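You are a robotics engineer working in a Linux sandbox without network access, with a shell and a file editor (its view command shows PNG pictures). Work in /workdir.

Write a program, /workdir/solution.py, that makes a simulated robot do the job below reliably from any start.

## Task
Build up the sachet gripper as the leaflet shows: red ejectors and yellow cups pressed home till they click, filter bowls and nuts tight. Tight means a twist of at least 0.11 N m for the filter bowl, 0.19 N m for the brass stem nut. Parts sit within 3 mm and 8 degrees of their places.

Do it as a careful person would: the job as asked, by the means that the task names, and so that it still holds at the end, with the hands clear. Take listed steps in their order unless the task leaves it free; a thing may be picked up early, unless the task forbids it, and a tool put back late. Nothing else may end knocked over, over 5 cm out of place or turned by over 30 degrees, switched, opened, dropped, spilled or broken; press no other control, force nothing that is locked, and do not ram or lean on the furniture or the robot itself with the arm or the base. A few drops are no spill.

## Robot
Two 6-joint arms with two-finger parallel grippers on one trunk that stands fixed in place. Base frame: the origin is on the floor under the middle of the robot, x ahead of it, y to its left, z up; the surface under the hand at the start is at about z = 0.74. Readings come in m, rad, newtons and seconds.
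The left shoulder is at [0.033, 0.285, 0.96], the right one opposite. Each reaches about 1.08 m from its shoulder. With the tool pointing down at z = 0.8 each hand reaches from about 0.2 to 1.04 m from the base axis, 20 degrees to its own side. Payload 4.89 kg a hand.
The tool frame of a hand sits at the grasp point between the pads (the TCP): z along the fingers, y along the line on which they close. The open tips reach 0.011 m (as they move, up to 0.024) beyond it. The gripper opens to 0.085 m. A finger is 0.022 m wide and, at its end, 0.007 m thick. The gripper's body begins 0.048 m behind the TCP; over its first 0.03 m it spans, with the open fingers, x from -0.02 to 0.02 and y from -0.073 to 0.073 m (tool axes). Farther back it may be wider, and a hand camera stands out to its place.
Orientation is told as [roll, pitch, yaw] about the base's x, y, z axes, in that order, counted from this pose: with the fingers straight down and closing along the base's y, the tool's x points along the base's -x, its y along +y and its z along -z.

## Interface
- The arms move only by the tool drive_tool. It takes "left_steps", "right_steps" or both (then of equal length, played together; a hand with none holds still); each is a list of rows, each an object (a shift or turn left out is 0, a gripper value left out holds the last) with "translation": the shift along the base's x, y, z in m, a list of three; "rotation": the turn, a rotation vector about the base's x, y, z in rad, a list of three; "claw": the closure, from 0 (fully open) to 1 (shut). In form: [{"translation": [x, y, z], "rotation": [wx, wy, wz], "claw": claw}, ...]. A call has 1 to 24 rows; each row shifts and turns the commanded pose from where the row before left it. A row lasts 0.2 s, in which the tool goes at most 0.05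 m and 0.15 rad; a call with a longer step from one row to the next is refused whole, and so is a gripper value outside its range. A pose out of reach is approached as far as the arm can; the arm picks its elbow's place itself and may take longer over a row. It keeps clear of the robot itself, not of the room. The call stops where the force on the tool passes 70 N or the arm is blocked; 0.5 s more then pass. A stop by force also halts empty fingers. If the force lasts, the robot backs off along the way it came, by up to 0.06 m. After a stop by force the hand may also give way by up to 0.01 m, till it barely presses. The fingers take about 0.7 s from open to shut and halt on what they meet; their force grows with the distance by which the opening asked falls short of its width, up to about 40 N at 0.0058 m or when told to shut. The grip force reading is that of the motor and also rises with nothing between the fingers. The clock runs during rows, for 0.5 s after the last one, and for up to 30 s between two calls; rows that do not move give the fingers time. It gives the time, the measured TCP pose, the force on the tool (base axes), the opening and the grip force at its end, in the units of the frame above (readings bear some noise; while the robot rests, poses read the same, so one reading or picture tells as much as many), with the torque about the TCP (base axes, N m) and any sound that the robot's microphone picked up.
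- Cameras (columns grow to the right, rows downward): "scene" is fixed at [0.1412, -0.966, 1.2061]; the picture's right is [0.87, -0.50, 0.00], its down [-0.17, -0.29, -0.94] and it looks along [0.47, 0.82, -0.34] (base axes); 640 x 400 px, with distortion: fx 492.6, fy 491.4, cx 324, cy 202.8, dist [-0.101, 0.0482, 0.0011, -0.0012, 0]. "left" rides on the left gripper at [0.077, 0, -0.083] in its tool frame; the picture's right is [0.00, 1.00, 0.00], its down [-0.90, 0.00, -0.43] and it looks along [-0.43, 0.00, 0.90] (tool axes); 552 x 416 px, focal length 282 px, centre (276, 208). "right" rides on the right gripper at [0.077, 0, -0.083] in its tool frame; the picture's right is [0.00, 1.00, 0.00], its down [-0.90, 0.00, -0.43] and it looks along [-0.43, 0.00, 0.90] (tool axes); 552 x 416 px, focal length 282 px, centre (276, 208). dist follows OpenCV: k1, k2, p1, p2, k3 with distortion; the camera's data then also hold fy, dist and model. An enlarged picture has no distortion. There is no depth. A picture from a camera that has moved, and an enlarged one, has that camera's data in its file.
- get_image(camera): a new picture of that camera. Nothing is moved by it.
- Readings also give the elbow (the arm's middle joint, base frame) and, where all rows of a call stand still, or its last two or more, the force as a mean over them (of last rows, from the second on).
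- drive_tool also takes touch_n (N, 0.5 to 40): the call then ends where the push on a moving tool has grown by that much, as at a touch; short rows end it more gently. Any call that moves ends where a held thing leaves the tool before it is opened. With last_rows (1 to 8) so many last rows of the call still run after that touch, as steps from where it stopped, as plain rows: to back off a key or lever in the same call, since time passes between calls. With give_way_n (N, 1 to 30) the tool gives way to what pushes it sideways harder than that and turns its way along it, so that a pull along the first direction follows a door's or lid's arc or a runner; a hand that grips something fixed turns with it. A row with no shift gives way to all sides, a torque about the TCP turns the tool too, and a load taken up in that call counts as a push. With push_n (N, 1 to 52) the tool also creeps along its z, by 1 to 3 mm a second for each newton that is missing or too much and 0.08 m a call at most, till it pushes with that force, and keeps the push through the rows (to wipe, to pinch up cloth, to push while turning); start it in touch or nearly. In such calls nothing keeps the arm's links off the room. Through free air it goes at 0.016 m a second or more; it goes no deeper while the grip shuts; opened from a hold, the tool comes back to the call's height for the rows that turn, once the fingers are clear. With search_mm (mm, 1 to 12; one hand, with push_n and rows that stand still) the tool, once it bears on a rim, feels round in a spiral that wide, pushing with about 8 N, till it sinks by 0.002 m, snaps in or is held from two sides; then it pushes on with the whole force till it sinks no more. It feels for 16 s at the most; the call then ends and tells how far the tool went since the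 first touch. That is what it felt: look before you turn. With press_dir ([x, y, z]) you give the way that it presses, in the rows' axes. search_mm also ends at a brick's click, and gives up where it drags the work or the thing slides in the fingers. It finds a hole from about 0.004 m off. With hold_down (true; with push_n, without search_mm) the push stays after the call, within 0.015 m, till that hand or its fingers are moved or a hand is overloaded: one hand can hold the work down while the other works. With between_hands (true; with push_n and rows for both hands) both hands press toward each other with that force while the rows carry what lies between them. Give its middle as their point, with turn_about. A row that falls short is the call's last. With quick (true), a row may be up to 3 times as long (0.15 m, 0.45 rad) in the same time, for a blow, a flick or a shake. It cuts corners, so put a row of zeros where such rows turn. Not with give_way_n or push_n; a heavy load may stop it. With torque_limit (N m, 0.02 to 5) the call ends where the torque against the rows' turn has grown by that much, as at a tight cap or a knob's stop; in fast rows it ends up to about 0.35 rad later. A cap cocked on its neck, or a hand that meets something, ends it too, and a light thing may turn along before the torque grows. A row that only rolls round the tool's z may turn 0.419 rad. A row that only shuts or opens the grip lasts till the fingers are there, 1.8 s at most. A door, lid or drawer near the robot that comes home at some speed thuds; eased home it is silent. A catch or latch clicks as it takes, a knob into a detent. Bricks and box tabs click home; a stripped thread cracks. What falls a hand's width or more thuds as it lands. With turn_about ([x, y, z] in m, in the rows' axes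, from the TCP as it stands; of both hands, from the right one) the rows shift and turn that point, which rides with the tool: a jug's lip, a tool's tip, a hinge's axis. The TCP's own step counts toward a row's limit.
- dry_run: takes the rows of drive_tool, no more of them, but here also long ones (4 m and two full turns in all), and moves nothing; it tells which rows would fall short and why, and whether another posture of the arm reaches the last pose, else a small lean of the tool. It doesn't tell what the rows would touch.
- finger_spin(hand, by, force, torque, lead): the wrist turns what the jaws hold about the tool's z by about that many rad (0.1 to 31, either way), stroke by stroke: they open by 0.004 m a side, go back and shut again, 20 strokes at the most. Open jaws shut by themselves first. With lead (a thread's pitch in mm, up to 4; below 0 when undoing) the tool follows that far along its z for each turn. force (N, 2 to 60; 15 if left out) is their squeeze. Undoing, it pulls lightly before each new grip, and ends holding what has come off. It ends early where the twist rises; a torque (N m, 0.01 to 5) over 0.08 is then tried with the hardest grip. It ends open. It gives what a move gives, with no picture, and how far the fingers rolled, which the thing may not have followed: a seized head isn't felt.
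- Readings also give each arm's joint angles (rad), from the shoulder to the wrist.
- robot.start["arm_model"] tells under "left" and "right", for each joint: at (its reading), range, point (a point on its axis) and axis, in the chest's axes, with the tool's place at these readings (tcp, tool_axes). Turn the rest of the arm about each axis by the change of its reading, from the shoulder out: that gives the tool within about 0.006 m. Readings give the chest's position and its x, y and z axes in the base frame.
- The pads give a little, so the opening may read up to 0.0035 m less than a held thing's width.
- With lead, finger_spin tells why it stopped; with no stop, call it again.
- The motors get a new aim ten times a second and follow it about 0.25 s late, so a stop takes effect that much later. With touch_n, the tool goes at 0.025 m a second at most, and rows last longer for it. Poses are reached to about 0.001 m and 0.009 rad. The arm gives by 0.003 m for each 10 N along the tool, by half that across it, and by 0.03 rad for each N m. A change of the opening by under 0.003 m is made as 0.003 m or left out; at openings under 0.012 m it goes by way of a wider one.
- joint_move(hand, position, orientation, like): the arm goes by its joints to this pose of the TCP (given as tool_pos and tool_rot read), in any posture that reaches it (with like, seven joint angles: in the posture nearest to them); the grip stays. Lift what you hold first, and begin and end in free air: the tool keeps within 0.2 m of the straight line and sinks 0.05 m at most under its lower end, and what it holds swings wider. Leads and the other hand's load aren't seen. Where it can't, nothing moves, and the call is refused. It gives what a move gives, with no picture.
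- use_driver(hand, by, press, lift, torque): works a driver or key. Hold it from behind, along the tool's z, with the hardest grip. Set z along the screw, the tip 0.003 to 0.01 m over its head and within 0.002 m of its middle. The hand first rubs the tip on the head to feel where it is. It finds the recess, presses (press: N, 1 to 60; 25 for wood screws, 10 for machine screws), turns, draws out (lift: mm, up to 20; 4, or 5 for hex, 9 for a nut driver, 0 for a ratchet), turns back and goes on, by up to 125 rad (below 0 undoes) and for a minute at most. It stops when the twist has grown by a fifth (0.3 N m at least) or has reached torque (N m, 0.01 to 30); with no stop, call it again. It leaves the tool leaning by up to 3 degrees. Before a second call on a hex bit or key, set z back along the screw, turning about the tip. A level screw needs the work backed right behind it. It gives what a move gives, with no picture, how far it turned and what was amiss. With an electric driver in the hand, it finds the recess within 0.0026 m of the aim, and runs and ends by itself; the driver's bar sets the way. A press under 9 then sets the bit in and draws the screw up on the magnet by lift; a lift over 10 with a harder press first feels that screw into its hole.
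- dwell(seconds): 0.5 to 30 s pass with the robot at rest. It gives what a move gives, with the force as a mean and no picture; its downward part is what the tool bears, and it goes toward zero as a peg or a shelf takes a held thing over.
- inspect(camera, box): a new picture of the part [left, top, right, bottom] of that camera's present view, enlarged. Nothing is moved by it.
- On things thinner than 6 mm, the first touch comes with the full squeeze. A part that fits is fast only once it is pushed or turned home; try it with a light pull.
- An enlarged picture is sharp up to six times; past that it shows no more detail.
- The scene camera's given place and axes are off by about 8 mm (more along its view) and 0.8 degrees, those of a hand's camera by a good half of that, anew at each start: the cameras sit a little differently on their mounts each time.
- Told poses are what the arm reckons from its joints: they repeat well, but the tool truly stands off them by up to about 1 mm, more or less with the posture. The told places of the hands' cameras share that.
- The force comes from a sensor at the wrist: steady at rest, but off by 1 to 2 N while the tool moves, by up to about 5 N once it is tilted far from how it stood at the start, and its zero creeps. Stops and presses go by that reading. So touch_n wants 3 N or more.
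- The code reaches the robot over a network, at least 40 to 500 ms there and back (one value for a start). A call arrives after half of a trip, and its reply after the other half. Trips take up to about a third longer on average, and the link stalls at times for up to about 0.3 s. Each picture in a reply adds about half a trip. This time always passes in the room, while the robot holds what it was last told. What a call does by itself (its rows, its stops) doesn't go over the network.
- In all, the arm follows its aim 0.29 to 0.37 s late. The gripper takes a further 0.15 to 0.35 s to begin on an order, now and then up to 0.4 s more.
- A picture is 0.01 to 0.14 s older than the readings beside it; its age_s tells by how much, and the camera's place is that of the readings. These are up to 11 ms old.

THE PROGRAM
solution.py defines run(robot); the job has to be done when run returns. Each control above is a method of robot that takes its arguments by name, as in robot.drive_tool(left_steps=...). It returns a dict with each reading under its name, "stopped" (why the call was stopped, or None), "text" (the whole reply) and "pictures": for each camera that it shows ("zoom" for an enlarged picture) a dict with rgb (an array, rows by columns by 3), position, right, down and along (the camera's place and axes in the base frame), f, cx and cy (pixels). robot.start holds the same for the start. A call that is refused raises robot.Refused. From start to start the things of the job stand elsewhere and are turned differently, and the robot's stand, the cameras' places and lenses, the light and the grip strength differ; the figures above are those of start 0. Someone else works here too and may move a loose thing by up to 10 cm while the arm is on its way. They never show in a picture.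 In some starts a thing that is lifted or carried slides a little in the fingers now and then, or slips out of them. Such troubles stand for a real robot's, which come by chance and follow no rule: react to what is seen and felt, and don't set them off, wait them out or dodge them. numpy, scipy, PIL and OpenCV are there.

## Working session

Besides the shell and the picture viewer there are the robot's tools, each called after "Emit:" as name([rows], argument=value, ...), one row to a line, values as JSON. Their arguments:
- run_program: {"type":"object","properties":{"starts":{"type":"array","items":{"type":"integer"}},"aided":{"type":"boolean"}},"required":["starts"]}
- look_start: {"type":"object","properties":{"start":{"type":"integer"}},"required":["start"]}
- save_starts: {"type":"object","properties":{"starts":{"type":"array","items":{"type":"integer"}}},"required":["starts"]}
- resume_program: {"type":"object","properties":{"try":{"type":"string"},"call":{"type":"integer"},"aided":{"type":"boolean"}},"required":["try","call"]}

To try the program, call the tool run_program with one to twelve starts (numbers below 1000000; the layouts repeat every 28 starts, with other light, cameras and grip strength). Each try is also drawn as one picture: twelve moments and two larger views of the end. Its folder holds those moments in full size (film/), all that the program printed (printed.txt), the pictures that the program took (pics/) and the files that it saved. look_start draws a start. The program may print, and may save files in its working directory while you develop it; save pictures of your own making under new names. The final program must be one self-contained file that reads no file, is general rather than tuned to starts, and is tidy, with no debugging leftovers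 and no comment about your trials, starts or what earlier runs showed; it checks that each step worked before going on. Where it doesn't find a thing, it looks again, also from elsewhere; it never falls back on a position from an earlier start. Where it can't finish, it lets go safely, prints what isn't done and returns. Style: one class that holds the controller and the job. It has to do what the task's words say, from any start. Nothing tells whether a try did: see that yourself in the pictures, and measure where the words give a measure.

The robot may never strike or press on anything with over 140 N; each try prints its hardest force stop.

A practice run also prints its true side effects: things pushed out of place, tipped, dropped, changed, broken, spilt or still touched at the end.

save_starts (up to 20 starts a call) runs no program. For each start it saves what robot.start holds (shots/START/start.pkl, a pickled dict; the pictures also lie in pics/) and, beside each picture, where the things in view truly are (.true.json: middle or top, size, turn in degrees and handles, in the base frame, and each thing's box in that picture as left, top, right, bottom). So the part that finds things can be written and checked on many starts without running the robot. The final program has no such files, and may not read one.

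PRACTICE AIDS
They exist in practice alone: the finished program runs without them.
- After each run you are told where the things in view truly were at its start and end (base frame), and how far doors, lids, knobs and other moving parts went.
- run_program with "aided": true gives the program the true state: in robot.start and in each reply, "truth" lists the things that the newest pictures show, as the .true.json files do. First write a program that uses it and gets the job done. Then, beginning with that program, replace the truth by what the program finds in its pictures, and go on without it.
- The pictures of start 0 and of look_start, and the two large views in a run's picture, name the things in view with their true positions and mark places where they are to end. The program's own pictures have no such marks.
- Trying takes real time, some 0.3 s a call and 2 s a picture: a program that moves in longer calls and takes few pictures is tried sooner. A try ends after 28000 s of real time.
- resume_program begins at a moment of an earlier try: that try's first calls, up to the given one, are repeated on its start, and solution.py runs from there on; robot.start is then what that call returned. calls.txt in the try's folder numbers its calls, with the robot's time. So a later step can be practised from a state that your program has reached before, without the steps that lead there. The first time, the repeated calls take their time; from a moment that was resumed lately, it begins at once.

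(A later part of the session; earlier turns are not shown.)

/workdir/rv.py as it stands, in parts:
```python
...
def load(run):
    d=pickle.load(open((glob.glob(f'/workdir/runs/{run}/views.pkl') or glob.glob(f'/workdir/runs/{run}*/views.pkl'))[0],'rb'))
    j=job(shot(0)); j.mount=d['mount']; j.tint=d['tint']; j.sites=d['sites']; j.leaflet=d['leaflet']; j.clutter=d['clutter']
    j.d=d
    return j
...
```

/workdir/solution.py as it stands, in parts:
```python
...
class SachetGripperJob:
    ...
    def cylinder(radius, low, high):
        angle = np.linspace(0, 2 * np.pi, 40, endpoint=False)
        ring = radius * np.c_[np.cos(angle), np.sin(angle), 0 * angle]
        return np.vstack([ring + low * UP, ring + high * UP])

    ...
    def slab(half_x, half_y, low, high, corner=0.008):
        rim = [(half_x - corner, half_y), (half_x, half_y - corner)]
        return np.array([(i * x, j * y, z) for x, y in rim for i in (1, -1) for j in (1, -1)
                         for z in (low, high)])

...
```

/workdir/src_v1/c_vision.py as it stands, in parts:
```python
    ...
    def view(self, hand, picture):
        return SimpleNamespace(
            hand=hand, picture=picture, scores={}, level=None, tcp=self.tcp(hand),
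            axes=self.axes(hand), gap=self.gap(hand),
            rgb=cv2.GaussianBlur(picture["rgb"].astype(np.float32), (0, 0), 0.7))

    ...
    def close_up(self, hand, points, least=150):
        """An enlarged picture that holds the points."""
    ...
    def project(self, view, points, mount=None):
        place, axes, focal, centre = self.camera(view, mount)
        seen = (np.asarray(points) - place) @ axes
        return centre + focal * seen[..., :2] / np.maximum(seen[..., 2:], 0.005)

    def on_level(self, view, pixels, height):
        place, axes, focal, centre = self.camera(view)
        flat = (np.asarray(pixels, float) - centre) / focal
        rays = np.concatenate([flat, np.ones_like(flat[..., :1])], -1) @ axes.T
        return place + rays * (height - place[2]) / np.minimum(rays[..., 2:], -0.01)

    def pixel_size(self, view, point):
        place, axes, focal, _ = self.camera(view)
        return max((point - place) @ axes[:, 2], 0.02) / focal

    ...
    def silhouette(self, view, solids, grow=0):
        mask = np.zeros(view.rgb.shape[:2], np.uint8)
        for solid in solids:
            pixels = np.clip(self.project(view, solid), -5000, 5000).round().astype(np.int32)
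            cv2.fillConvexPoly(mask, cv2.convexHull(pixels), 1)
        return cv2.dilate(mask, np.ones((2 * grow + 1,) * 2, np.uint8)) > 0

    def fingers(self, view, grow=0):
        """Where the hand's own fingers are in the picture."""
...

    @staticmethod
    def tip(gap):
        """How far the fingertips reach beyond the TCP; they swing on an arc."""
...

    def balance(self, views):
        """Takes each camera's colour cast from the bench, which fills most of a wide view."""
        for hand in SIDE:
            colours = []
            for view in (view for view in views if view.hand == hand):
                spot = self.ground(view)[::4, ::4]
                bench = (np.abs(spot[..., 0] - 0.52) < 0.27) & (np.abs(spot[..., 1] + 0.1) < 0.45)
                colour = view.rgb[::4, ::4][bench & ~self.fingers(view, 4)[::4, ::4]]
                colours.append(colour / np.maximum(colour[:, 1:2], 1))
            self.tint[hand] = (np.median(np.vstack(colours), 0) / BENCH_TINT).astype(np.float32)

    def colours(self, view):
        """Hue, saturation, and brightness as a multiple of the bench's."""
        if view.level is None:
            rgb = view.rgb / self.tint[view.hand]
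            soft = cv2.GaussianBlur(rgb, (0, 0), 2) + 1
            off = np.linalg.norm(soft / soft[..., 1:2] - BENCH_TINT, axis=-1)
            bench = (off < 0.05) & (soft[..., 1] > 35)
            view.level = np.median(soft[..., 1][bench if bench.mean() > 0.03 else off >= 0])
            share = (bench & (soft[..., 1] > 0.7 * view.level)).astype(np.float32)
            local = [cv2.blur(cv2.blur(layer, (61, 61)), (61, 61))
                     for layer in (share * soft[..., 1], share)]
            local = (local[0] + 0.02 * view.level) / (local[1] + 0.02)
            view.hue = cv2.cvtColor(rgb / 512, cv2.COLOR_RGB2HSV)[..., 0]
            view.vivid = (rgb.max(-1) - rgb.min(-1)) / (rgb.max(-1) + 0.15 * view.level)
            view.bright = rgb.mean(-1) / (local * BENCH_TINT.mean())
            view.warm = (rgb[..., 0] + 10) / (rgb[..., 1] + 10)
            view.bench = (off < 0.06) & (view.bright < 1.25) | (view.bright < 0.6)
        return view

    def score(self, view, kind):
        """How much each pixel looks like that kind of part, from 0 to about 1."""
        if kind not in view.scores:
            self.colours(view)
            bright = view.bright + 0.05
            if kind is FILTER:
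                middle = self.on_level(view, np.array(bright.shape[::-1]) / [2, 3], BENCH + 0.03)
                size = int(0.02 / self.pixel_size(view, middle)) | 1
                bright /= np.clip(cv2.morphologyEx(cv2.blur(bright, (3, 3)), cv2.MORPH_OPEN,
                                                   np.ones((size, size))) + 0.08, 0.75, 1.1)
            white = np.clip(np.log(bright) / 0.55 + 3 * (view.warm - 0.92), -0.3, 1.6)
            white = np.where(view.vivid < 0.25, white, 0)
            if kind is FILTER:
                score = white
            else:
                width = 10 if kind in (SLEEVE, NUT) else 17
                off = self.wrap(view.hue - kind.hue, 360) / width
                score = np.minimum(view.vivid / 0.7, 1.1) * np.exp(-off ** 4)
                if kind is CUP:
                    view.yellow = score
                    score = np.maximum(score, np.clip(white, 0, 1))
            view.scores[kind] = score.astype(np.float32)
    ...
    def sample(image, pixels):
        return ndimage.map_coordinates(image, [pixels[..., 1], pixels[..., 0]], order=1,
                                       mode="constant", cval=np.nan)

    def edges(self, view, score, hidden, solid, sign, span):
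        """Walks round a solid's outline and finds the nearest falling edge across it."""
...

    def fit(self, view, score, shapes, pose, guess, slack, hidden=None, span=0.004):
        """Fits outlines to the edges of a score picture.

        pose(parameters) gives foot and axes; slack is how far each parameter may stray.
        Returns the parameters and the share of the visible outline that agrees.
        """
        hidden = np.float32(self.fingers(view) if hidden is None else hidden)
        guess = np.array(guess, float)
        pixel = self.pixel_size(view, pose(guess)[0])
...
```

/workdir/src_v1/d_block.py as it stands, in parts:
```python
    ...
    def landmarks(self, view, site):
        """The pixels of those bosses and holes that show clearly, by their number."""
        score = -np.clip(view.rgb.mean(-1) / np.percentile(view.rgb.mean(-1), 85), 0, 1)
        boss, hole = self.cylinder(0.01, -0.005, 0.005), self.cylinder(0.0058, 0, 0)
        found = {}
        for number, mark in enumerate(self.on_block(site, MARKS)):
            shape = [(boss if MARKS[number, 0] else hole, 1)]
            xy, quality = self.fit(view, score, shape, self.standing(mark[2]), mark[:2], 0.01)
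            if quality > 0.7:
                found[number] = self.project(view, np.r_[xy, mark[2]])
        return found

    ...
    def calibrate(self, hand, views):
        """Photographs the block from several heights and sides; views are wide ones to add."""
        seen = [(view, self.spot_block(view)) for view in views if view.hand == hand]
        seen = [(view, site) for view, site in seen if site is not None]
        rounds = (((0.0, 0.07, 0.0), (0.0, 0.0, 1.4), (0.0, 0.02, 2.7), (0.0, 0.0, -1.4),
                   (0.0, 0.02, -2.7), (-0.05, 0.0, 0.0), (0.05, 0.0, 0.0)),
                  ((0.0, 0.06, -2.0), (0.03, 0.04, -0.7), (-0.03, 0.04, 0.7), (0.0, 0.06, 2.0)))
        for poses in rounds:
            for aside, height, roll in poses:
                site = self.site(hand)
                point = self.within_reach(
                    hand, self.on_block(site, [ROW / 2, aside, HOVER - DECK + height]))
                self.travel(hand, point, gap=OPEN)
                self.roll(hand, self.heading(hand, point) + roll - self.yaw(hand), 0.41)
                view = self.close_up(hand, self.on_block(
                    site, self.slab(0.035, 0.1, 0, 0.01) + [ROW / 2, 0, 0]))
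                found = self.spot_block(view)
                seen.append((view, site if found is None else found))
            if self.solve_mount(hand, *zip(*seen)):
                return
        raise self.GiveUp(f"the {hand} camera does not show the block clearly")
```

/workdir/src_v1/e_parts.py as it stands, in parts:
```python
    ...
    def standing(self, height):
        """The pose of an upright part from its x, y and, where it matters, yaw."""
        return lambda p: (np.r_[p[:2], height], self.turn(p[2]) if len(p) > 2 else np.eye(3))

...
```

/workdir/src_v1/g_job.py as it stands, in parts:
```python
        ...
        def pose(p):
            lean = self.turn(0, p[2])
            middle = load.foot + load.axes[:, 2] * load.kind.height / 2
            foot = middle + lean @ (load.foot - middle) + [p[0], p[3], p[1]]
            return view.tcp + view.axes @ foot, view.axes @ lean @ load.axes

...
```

```bash
cd /workdir && cat > src/a_head.py <<'E'
"""Builds up the sachet gripper with two arms and their hand cameras.

The order is the leaflet's: ejectors, filter elements, filter bowls, spacer
sleeves, backing plate, stem nuts, cups.  A part that has fallen, or that can
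only be taken with a leaning hand, is first stood on a free spot of the bench.
Lengths are in m, angles in rad.
"""
from collections import Counter, namedtuple
from itertools import permutations, product
from types import SimpleNamespace

import cv2
import numpy as np
from scipy import ndimage
from scipy.optimize import least_squares, minimize
from scipy.spatial import KDTree
from scipy.spatial.transform import Rotation

BENCH = 0.74
BENCH_TINT = np.array([0.9, 1.0, 0.97], np.float32)
CELL = 0.004                            # the map of the bench
CELLS = np.stack(np.meshgrid(np.arange(0.1, 1.04, CELL), np.arange(-0.9, 0.7, CELL)), -1)
DECK = BENCH + 0.055                    # top of the manifold block
PITCH, ROW = 0.085, 0.042               # between stations, between rows
MARKS = np.array([(x, k * PITCH, z) for k in (-1, 0, 1)        # bosses and holes
                  for x, z in ((ROW, 0.005), (0, -0.0005))])
PLATE_REST = 0.012                      # height of the rests on which the plate waits

CLEAR = DECK + 0.09                     # what travels stays above this height
HOVER = CLEAR + 0.03
OPEN, PAD = 0.085, 0.011                # widest gap, half a finger's width
REACH = (0.27, 0.86)                    # easy range from an arm's first axis
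LENS = np.array([0.077, 0.0, -0.083])   # the hand camera in the tool frame, and its axes
LENS_AXES = np.array([[0, -0.9028, -0.43], [1, 0, 0], [0, -0.43, 0.9028]])
WRIST = 2.85                            # roll used to either side
LEAN = (-0.58, 0.99)                    # the tool's pitch, camera low and high: a quarter turn
DOWN = np.diag([-1.0, 1.0, -1.0])
UP = np.array([0.0, 0.0, 1.0])
SIDE = {"left": 1.0, "right": -1.0}
HUES = {"red": (2, 17), "orange": (26, 10), "brass": (45, 10), "yellow": (67, 17),
        "green": (146, 17), "blue": (210, 17)}                 # middle and width, in degrees

# A thing is a stack of layers, the most telling first.  With a (half) length it is a
# slab and its radius is half its width.
# grip: the fingertips above its foot; row: where it goes on the block;
# entry, rest, seat: its foot above the deck where it meets its counterpart, where it
# stops under a light push, and when it is home; lead, torque: of its thread.
Layer = namedtuple("Layer", "colour radius low high")
Kind = namedtuple("Kind", "name radius height layers length grip row entry rest seat lead torque",
                  defaults=[0.0] * 8)
BLOCK = Kind("block", 0.06, 0.022, (), 0.11)
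PEDESTAL = Kind("pedestal", 0.035, 0.033, (), 0.055)
FLANGE = Kind("flange", 0.05, 0.006, (), 0.072)
BOSS = Kind("boss", 0.01, 0.01, ())
STEM = Kind("stem", 0.005, 0.06, (Layer("white", 0.005, 0, 0.06),))
EJECTOR = Kind("ejector", 0.008, 0.036,
               (Layer("red", 0.008, 0.016, 0.036), Layer("brass", 0.0055, 0, 0.016)),
               grip=0.021, row=0, entry=0.0, rest=-0.004, seat=-0.016)
FILTER = Kind("filter element", 0.006, 0.036, (Layer("white", 0.006, 0, 0.036),),
              grip=0.018, row=1, entry=0.01, rest=0.0, seat=0.0)
BOWL = Kind("filter bowl", 0.0145, 0.05,
            (Layer("blue", 0.0145, 0.038, 0.05), Layer("clear", 0.014, 0, 0.038)),
            grip=0.033, row=1, entry=0.036, rest=0.006, seat=0.0, lead=0.002, torque=0.22)
SLEEVE = Kind("spacer sleeve", 0.01, 0.022, (Layer("orange", 0.01, 0, 0.022),),
              grip=0.006, row=-1, entry=0.06, rest=0.0, seat=0.0)
PLATE = Kind("backing plate", 0.017, 0.008, (Layer("green", 0.017, 0, 0.008),), 0.108,
             grip=0.0, row=-1, entry=0.06, rest=0.022, seat=0.022)
NUT = Kind("stem nut", 0.013, 0.014,
           (Layer("brass", 0.013, 0.003, 0.014), Layer("brass", 0.009, 0, 0.003)),
           grip=0.0045, row=-1, entry=0.06, rest=0.039, seat=0.03, lead=0.0015, torque=0.33)
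CUP = Kind("cup", 0.014, 0.03,
           (Layer("yellow", 0.014, 0, 0.018), Layer("white", 0.0125, 0.018, 0.03)),
           grip=0.004, row=-1, entry=0.06, rest=0.058, seat=0.046)
STEPS = (EJECTOR, FILTER, BOWL, SLEEVE, PLATE, NUT, CUP)


class SachetGripperJob:
    """The controller and the job."""

    class GiveUp(Exception):
        """The job cannot be finished."""

    class Dropped(Exception):
        """The load has left the fingers."""

    def __init__(self, robot):
        self.robot = robot
        self.state = dict(robot.start)
        chest = np.array(robot.start["chest position"])
        self.pivot = {hand: chest + robot.start["arm_model"][hand]["point"][0] for hand in SIDE}
        self.mount = {hand: np.zeros(7) for hand in SIDE}   # shift, turn, focal error
        self.pitch = {hand: 0.0 for hand in SIDE}
        self.tint = {}
        self.sites = {}         # hand -> the block's x, y, yaw as that hand sees it
        self.leaflet = np.zeros((0, 2))                     # points along its foot
        self.bare = np.zeros(CELLS.shape[:2], bool)         # where the bench has been seen
        self.loose = []
        self.done = []          # (kind, station)
        self.misses = Counter()     # (hand, kind, station) -> failed tries
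        self.active = None
        self.load = None

    # ---------------------------------------------------------------- geometry

    @staticmethod
    def turn(yaw, pitch=0.0):
        return Rotation.from_euler("yz", [pitch, yaw]).as_matrix()

    @staticmethod
    def wrap(angle, period=2 * np.pi):
        return (angle + period / 2) % period - period / 2

    @staticmethod
    def prism(radius, low, high, length=0.0):
        """The corners of a cylinder or, given a length, of a slab with cut corners."""
        if length:
            rim = [(i * x, j * y) for x, y in ((length - 0.008, radius), (length, radius - 0.008))
                   for i in (1, -1) for j in (1, -1)]
        else:
            angle = np.linspace(0, 2 * np.pi, 40, endpoint=False)
            rim = radius * np.c_[np.cos(angle), np.sin(angle)]
        return np.vstack([np.c_[rim, np.full(len(rim), level)] for level in (low, high)])

    @staticmethod
    def thing(kind, foot, axes=np.eye(3), doubt=False):
        """doubt: how it lies is not known yet; tried: the grasps that failed on it."""
        return SimpleNamespace(kind=kind, foot=np.array(foot, float), axes=axes, doubt=doubt,
                               examined=False, sure=0.0, worth=0.0, tried=[])

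    def body(self, thing):
        kind = thing.kind
        return self.prism(kind.radius, 0, kind.height, kind.length) @ thing.axes.T + thing.foot

    @staticmethod
    def middle(thing):
        return thing.foot + thing.axes[:, 2] * thing.kind.height / 2

    @staticmethod
    def upright(thing):
        return thing.axes[2, 2] > 0.999

    def site(self, hand):
        return self.sites.get(hand, next(iter(self.sites.values())))

    def on_block(self, site, points):
        """Block coordinates (origin on the deck's middle) to base coordinates."""
        return np.asarray(points) @ self.turn(site[2]).T + [site[0], site[1], DECK]

    def in_block(self, site, points):
        return (np.asarray(points)[..., :2] - site[:2]) @ self.turn(site[2])[:2, :2]

    def block_distance(self, hand, points):
        outside = np.abs(self.in_block(self.site(hand), points)) - [BLOCK.radius, BLOCK.length]
        return np.linalg.norm(np.maximum(outside, 0), axis=-1)

    def mounted(self, hand, kind, place):
        site = self.site(hand)
        return self.thing(kind, self.on_block(site, place), self.turn(site[2] + np.pi / 2))

    def station(self, hand, kind, index):
        """A part as it is to end."""
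        return self.mounted(hand, kind, [kind.row * ROW, index * PITCH, kind.seat])

    def fixtures(self, hand):
        """The block first, then what it stands on and all that is fitted to it."""
        places = [(BLOCK, [0, 0, -BLOCK.height])]
        places += [(kind, [0, 0, BENCH - DECK]) for kind in (PEDESTAL, FLANGE)]
        places += [(kind, [x, index * PITCH, 0])
                   for kind, x in ((STEM, -ROW), (BOSS, ROW)) for index in (-1, 0, 1)]
        return ([self.mounted(hand, *place) for place in places]
                + [self.station(hand, *entry) for entry in self.done])
E
cat > src/b_motion.py <<'E'

    # ------------------------------------------------------------------ motion

    def tcp(self, hand):
        return np.array(self.state[hand + "_tool_pos"], float)

    def axes(self, hand):
        return Rotation.from_euler("xyz", self.state[hand + "_tool_rot"]).as_matrix() @ DOWN

    def gap(self, hand):
        return self.state[hand + "_finger_gap"]

    @staticmethod
    def tip(gap):
        """How far the fingertips reach beyond the TCP; they swing on an arc."""
        return np.sqrt(0.0575 ** 2 - (gap / 2 - 0.0055) ** 2) - 0.033

    def heading(self, hand, point, pitch=0.0, yaw=0.0):
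        """The tool's yaw at that point with the wrist in the middle of its range."""
        dx, dy, _ = point + 0.242 * self.turn(yaw, pitch)[:, 2] - self.pivot[hand]
        return np.arctan2(dy, dx) + SIDE[hand] * np.arcsin(min(0.134 / np.hypot(dx, dy), 1))

    def yaw(self, hand):
        """The tool's yaw, counted on past half a turn as the wrist is wound."""
        joints = self.state[hand + "_joint angles"]
        wound = SIDE[hand] * (joints[6] - joints[0])
        return wound + self.wrap(self.state[hand + "_tool_rot"][2] - wound)

    def wrist(self, hand, point, pitch=0.0, yaw=0.0):
        """Where the forearm ends at that pose; None if the arm cannot take it with ease."""
        back = self.turn(yaw, pitch)[:, 2]
        ahead, aside, _ = self.turn(self.heading(hand, point, pitch, yaw)).T
        link = np.cross(aside, back)
        wrist = point + 0.242 * back - 0.1 * link / np.linalg.norm(link)
        out, up = (wrist - self.pivot[hand]) @ ahead, wrist[2] - self.pivot[hand][2]
        easy = out > 0.13 and np.hypot(out, up) < 0.803 and wrist[2] > BENCH + 0.12
        return wrist if easy else None

    def within_reach(self, hand, point):
        """The nearest point for looking that is easy to reach and short of the leaflet."""
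        point = np.array(point, float)
        beside = np.abs(self.leaflet[:, 1] - point[1]) < 0.08
        point[0] = min(point[0], self.leaflet[beside, 0].min(initial=9) - 0.02)
        arm = (point - self.pivot[hand]) * [1, 1, 0]
        length = np.linalg.norm(arm)
        return point + arm * (np.clip(length, *REACH) / length - 1)

    def drive(self, hand, rows, **options):
        """Plays rows, watching the load; returns why they were stopped, or None."""
        for first in range(0, len(rows), 24):
            reply = self.robot.drive_tool(**{hand + "_steps": rows[first:first + 24]}, **options)
            self.state.update(reply)
            if self.load is not None and self.load.hand == hand:
                self.load.clicked |= "snap" in reply["text"]
                if self.gap(hand) < self.load.width - 0.003:
                    raise self.Dropped
            if reply["stopped"]:
                break
        return reply["stopped"]

    @staticmethod
    def claw(gap):
        return {"claw": float(np.clip(1 - gap / OPEN, 0, 1))}

    def move(self, hand, *points, yaw=None, pitch=None, gap=None, step=0.048, **options):
        """Straight lines through the points; the tool turns on the last of them."""
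        at, axes = self.tcp(hand), self.axes(hand)
        begin = np.array([self.yaw(hand), self.state[hand + "_tool_rot"][1]])
        self.pitch[hand] = self.pitch[hand] if pitch is None else pitch
        swing = np.array([begin[0] if yaw is None else yaw, self.pitch[hand]]) - begin
        rows = []
        for number, point in enumerate(points, 1):
            last = number == len(points)
            count = int(max(1, np.ceil(np.linalg.norm(point - at) / step),
                            last * np.ceil(np.linalg.norm(swing) / 0.135)))
            for k in range(1, count + 1):
                aim = self.turn(*(begin + last * swing * k / count)) @ DOWN
                rows.append({"translation": ((point - at) / count).tolist(),
                             "rotation": Rotation.from_matrix(aim @ axes.T).as_rotvec().tolist()})
                axes = aim
            rows += [] if last else [{}]
            at = np.asarray(point, float)
        if gap is not None:
            rows[-count].update(self.claw(gap))
        return self.drive(hand, rows, **options)

    def roll(self, hand, angle, step, before=(), **options):
        count = int(np.ceil(abs(angle) / step))
        return self.drive(hand, [*before] + [{"rotation": [0, 0, angle / count]}] * count,
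                          **options)

    def travel(self, hand, point, yaw=None, pitch=0.0, gap=None):
        """Goes to a point over the top of everything; True if the tool got there.

        The other arm makes way first.  A strong lean is taken up and given up on the spot.
        """
        if self.active not in (None, hand):
            self.park(self.active)
        self.active = hand
        point = np.asarray(point, float)
        yaw = self.yaw(hand) if yaw is None else yaw
        middle = self.heading(hand, point, pitch, yaw)
        yaw = np.clip(yaw, middle - WRIST, middle + WRIST)
        level = min(point[2], HOVER + 0.035)
        if self.tcp(hand)[2] < level - 0.012:
            self.move(hand, np.r_[self.tcp(hand)[:2], level])
        if abs(self.pitch[hand]) > 0.45:
            self.move(hand, self.tcp(hand), pitch=0.0)
        if abs(pitch) > 0.45:
            self.move(hand, point, yaw=yaw, pitch=0.0, gap=gap)
        for _ in range(2):
            self.move(hand, point, yaw=yaw, pitch=pitch, gap=gap)
            askew = Rotation.from_matrix(self.axes(hand).T @ self.turn(yaw, pitch) @ DOWN)
            if np.linalg.norm(self.tcp(hand) - point) < 0.006 and askew.magnitude() < 0.04:
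                return True
        return False

    def park(self, hand):
        self.active = hand
        self.travel(hand, [0.4, 0.6 * SIDE[hand], 1.05], 0.8 * SIDE[hand])
        self.active = None
E
python3 - <<'E'
import re
s=open('/workdir/src/c_vision.py').read()
a=s.index('    @staticmethod\n    def tip(gap)'); b=s.index('    def balance(')
s=s[:a]+s[b:]
a=s.index('    def colours(self, view):'); b=s.index('    @staticmethod\n    def sample(')
s=s[:a]+'''    def colours(self, view):
        """Adds hue, saturation, and brightness as a multiple of the bench's, to a view."""
        if view.level is None:
            rgb = view.rgb / self.tint[view.hand]
            soft = cv2.GaussianBlur(rgb, (0, 0), 2) + 1
            off = np.linalg.norm(soft / soft[..., 1:2] - BENCH_TINT, axis=-1)
            bench = (off < 0.05) & (soft[..., 1] > 35)
            view.level = np.median(soft[..., 1][bench if bench.mean() > 0.03 else off >= 0])
            share = (bench & (soft[..., 1] > 0.7 * view.level)).astype(np.float32)
            local = [cv2.blur(cv2.blur(layer, (61, 61)), (61, 61))
                     for layer in (share * soft[..., 1], share)]
            local = (local[0] + 0.02 * view.level) / (local[1] + 0.02)
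            view.hue = cv2.cvtColor(rgb / 512, cv2.COLOR_RGB2HSV)[..., 0]
            view.vivid = (rgb.max(-1) - rgb.min(-1)) / (rgb.max(-1) + 0.15 * view.level)
            view.bright = rgb.mean(-1) / (local * BENCH_TINT.mean())
            view.warm, view.cold = ((rgb[..., k] + 10) / (rgb[..., 1] + 10) for k in (0, 2))
            view.green = 2 * soft[..., 1] / (soft[..., 0] + soft[..., 2])
            view.bench = (off < 0.06) & (view.bright < 1.25) | (view.bright < 0.6)
        return view

    def whiteness(self, view):
        """White against the bench and, on the block, against the pale deck."""
        ahead = self.on_level(view, np.array(view.bright.shape[::-1]) / [2, 3], BENCH + 0.03)
        size = int(0.02 / self.pixel_size(view, ahead)) | 1
        bright = view.bright + 0.05
        bright /= np.clip(cv2.morphologyEx(cv2.blur(bright, (3, 3)), cv2.MORPH_OPEN,
                                           np.ones((size, size))) + 0.08, 0.75, 1.1)
        white = np.clip(np.log(bright) / 0.55 + 3 * (view.warm - 0.92), -0.3, 1.6)
        block = self.body(self.fixtures(view.hand)[0])
        deck = self.silhouette(view, [block[block[:, 2] > DECK - 0.001]])
        if deck[::4, ::4].any():
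            grey = view.rgb.mean(-1)
            nearest = ndimage.distance_transform_edt(~deck[::4, ::4], return_distances=False,
                                                     return_indices=True)
            around = cv2.medianBlur(grey[::4, ::4][tuple(nearest)].astype(np.uint8),
                                    min(3 * size // 4 | 1, 99))
            around = cv2.resize(around.astype(np.float32), grey.shape[::-1])
            white[self.silhouette(view, [block], 1)] = 0
            white[deck] = np.clip(np.log((grey + 5) / (around + 5)) / 0.25, -0.3, 1.6)[deck]
        return np.where(view.vivid < 0.25, white, 0)

    def paint(self, view, colour):
        """How much each pixel has that colour, from 0 to about 1."""
        if colour not in view.paints:
            self.colours(view)
            if colour == "white":
                paint = self.whiteness(view)
            elif colour == "clear":
                paint = np.clip((view.cold - 1.025) / 0.06, 0, 1) * (view.bright > 0.5)
            else:
                hue, width = HUES[colour]
                paint = (np.minimum(view.vivid / 0.7, 1.1)
                         * np.exp(-(self.wrap(view.hue - hue, 360) / width) ** 4))
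            view.paints[colour] = paint.astype(np.float32)
        return view.paints[colour]

    def score(self, view, kind):
        """How much each pixel looks like the inside of that kind's outline."""
        score = self.paint(view, kind.layers[0].colour)
        return np.maximum(score, np.clip(self.paint(view, "white"), 0, 1)) if kind is CUP else score

    def shapes(self, kind):
        """Convex outlines of a part about its foot, with -1 for holes."""
        _, radius, low, high = kind.layers[0]
        shapes = [(self.prism(radius, low, kind.height if kind is CUP else high, kind.length), 1)]
        if kind is PLATE:
            hole = self.prism(STEM.radius, high, high)
            shapes += [(hole + [k * PITCH, 0, 0], -1) for k in (-1, 0, 1)]
        if kind is FILTER:
            shapes.append((self.prism(0.0056, high, high), 1))
        return shapes

'''+s[b:]
s=s.replace('scores={}','paints={}')
open('/workdir/src/c_vision.py','w').write(s)
s=open('/workdir/src/d_block.py').read()
s=s.replace('self.cylinder(0.01, -0.005, 0.005), self.cylinder(0.0058, 0, 0)','self.prism(BOSS.radius, -0.005, 0.005), self.prism(0.0058, 0, 0)')
s=s.replace('''            xy, quality = self.fit(view, score, shape, self.standing(mark[2]), mark[:2], 0.01)
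            if quality > 0.7:
                found[number] = self.project(view, np.r_[xy, mark[2]])''','''            pose = self.sliding(self.thing(BOSS, mark))
            shift, quality = self.fit(view, score, shape, pose, [0.01, 0.01])
            if quality > 0.7:
                found[number] = self.project(view, pose(shift)[0])''')
s=s.replace('self.slab(0.035, 0.1, 0, 0.01) + [ROW / 2, 0, 0]','self.prism(0.035, 0, 0.01, 0.1)[:, [1, 0, 2]] + [ROW / 2, 0, 0]')
s=s.replace('''                view = self.close_up(hand, self.on_block(
                    site, self.prism(0.035, 0, 0.01, 0.1)[:, [1, 0, 2]] + [ROW / 2, 0, 0]))''','''                view = self.close_up(hand, self.on_block(
                    site, list(product((-0.014, 0.056), (-0.097, 0.097), (0, 0.01)))))''')
open('/workdir/src/d_block.py','w').write(s)
s=open('/workdir/src/c_vision.py').read()
a=s.index('    def fit(self')
s=s[:a]+'''    def sliding(self, thing):
        """The poses of a thing that is shifted over its support and, if it is long, turned."""
        return lambda p: (thing.foot + [p[0], p[1], 0],
                          self.turn(p[2]) @ thing.axes if len(p) > 2 else thing.axes)

    def fit(self, view, score, shapes, pose, slack, hidden=None, span=0.004):
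        """Fits outlines to the edges of a score picture.

        pose(parameters) gives foot and axes; slack is how far each may stray from zero.
        Returns the parameters and the share of the visible outline that agrees.
        """
        hidden = np.float32(self.fingers(view) if hidden is None else hidden)
        parameters = np.zeros(len(slack) + 1)       # the last one widens the outline
        pixel = self.pixel_size(view, pose(parameters[:-1])[0])
        unit = max(0.0003 / pixel, 0.5)

        def solids(parameters):
            foot, axes = pose(parameters[:-1])
            return [points @ axes.T + foot for points, _ in shapes]

        def misses(parameters):
            return np.concatenate([
                reach - (normals @ self.project(view, solid).T).max(1, initial=-1e9)
                - sign * parameters[-1] for solid, (normals, reach, _), (_, sign)
                in zip(solids(parameters), found, shapes)]) / unit

        def cost(parameters):
            miss = misses(parameters)
            return np.r_[weight * np.sign(miss) * np.sqrt(np.log1p(miss ** 2)),
                         parameters / np.r_[slack, unit / 2]]

        for share in (1, 0.5, 0.3):
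            found = [self.edges(view, score, hidden, solid, sign, max(share * span / pixel, 2))
                     for solid, (_, sign) in zip(solids(parameters), shapes)]
            weight = np.concatenate([edge[2] for edge in found])
            if np.count_nonzero(weight) < 8:
                return np.zeros(len(slack)), 0.0
            parameters = least_squares(cost, parameters, x_scale=np.r_[slack, 5], method="lm",
                                       max_nfev=60, xtol=1e-4, ftol=1e-4).x
        return parameters[:-1], float(np.mean((np.abs(misses(parameters)) < 2.2) & (weight > 0)))
'''
open('/workdir/src/c_vision.py','w').write(s)
E
python3 -c "import scipy,cv2,numpy;print(scipy.__version__,cv2.__version__,numpy.__version__)"
```

```text
1.16.1 4.12.0 2.3.5
```

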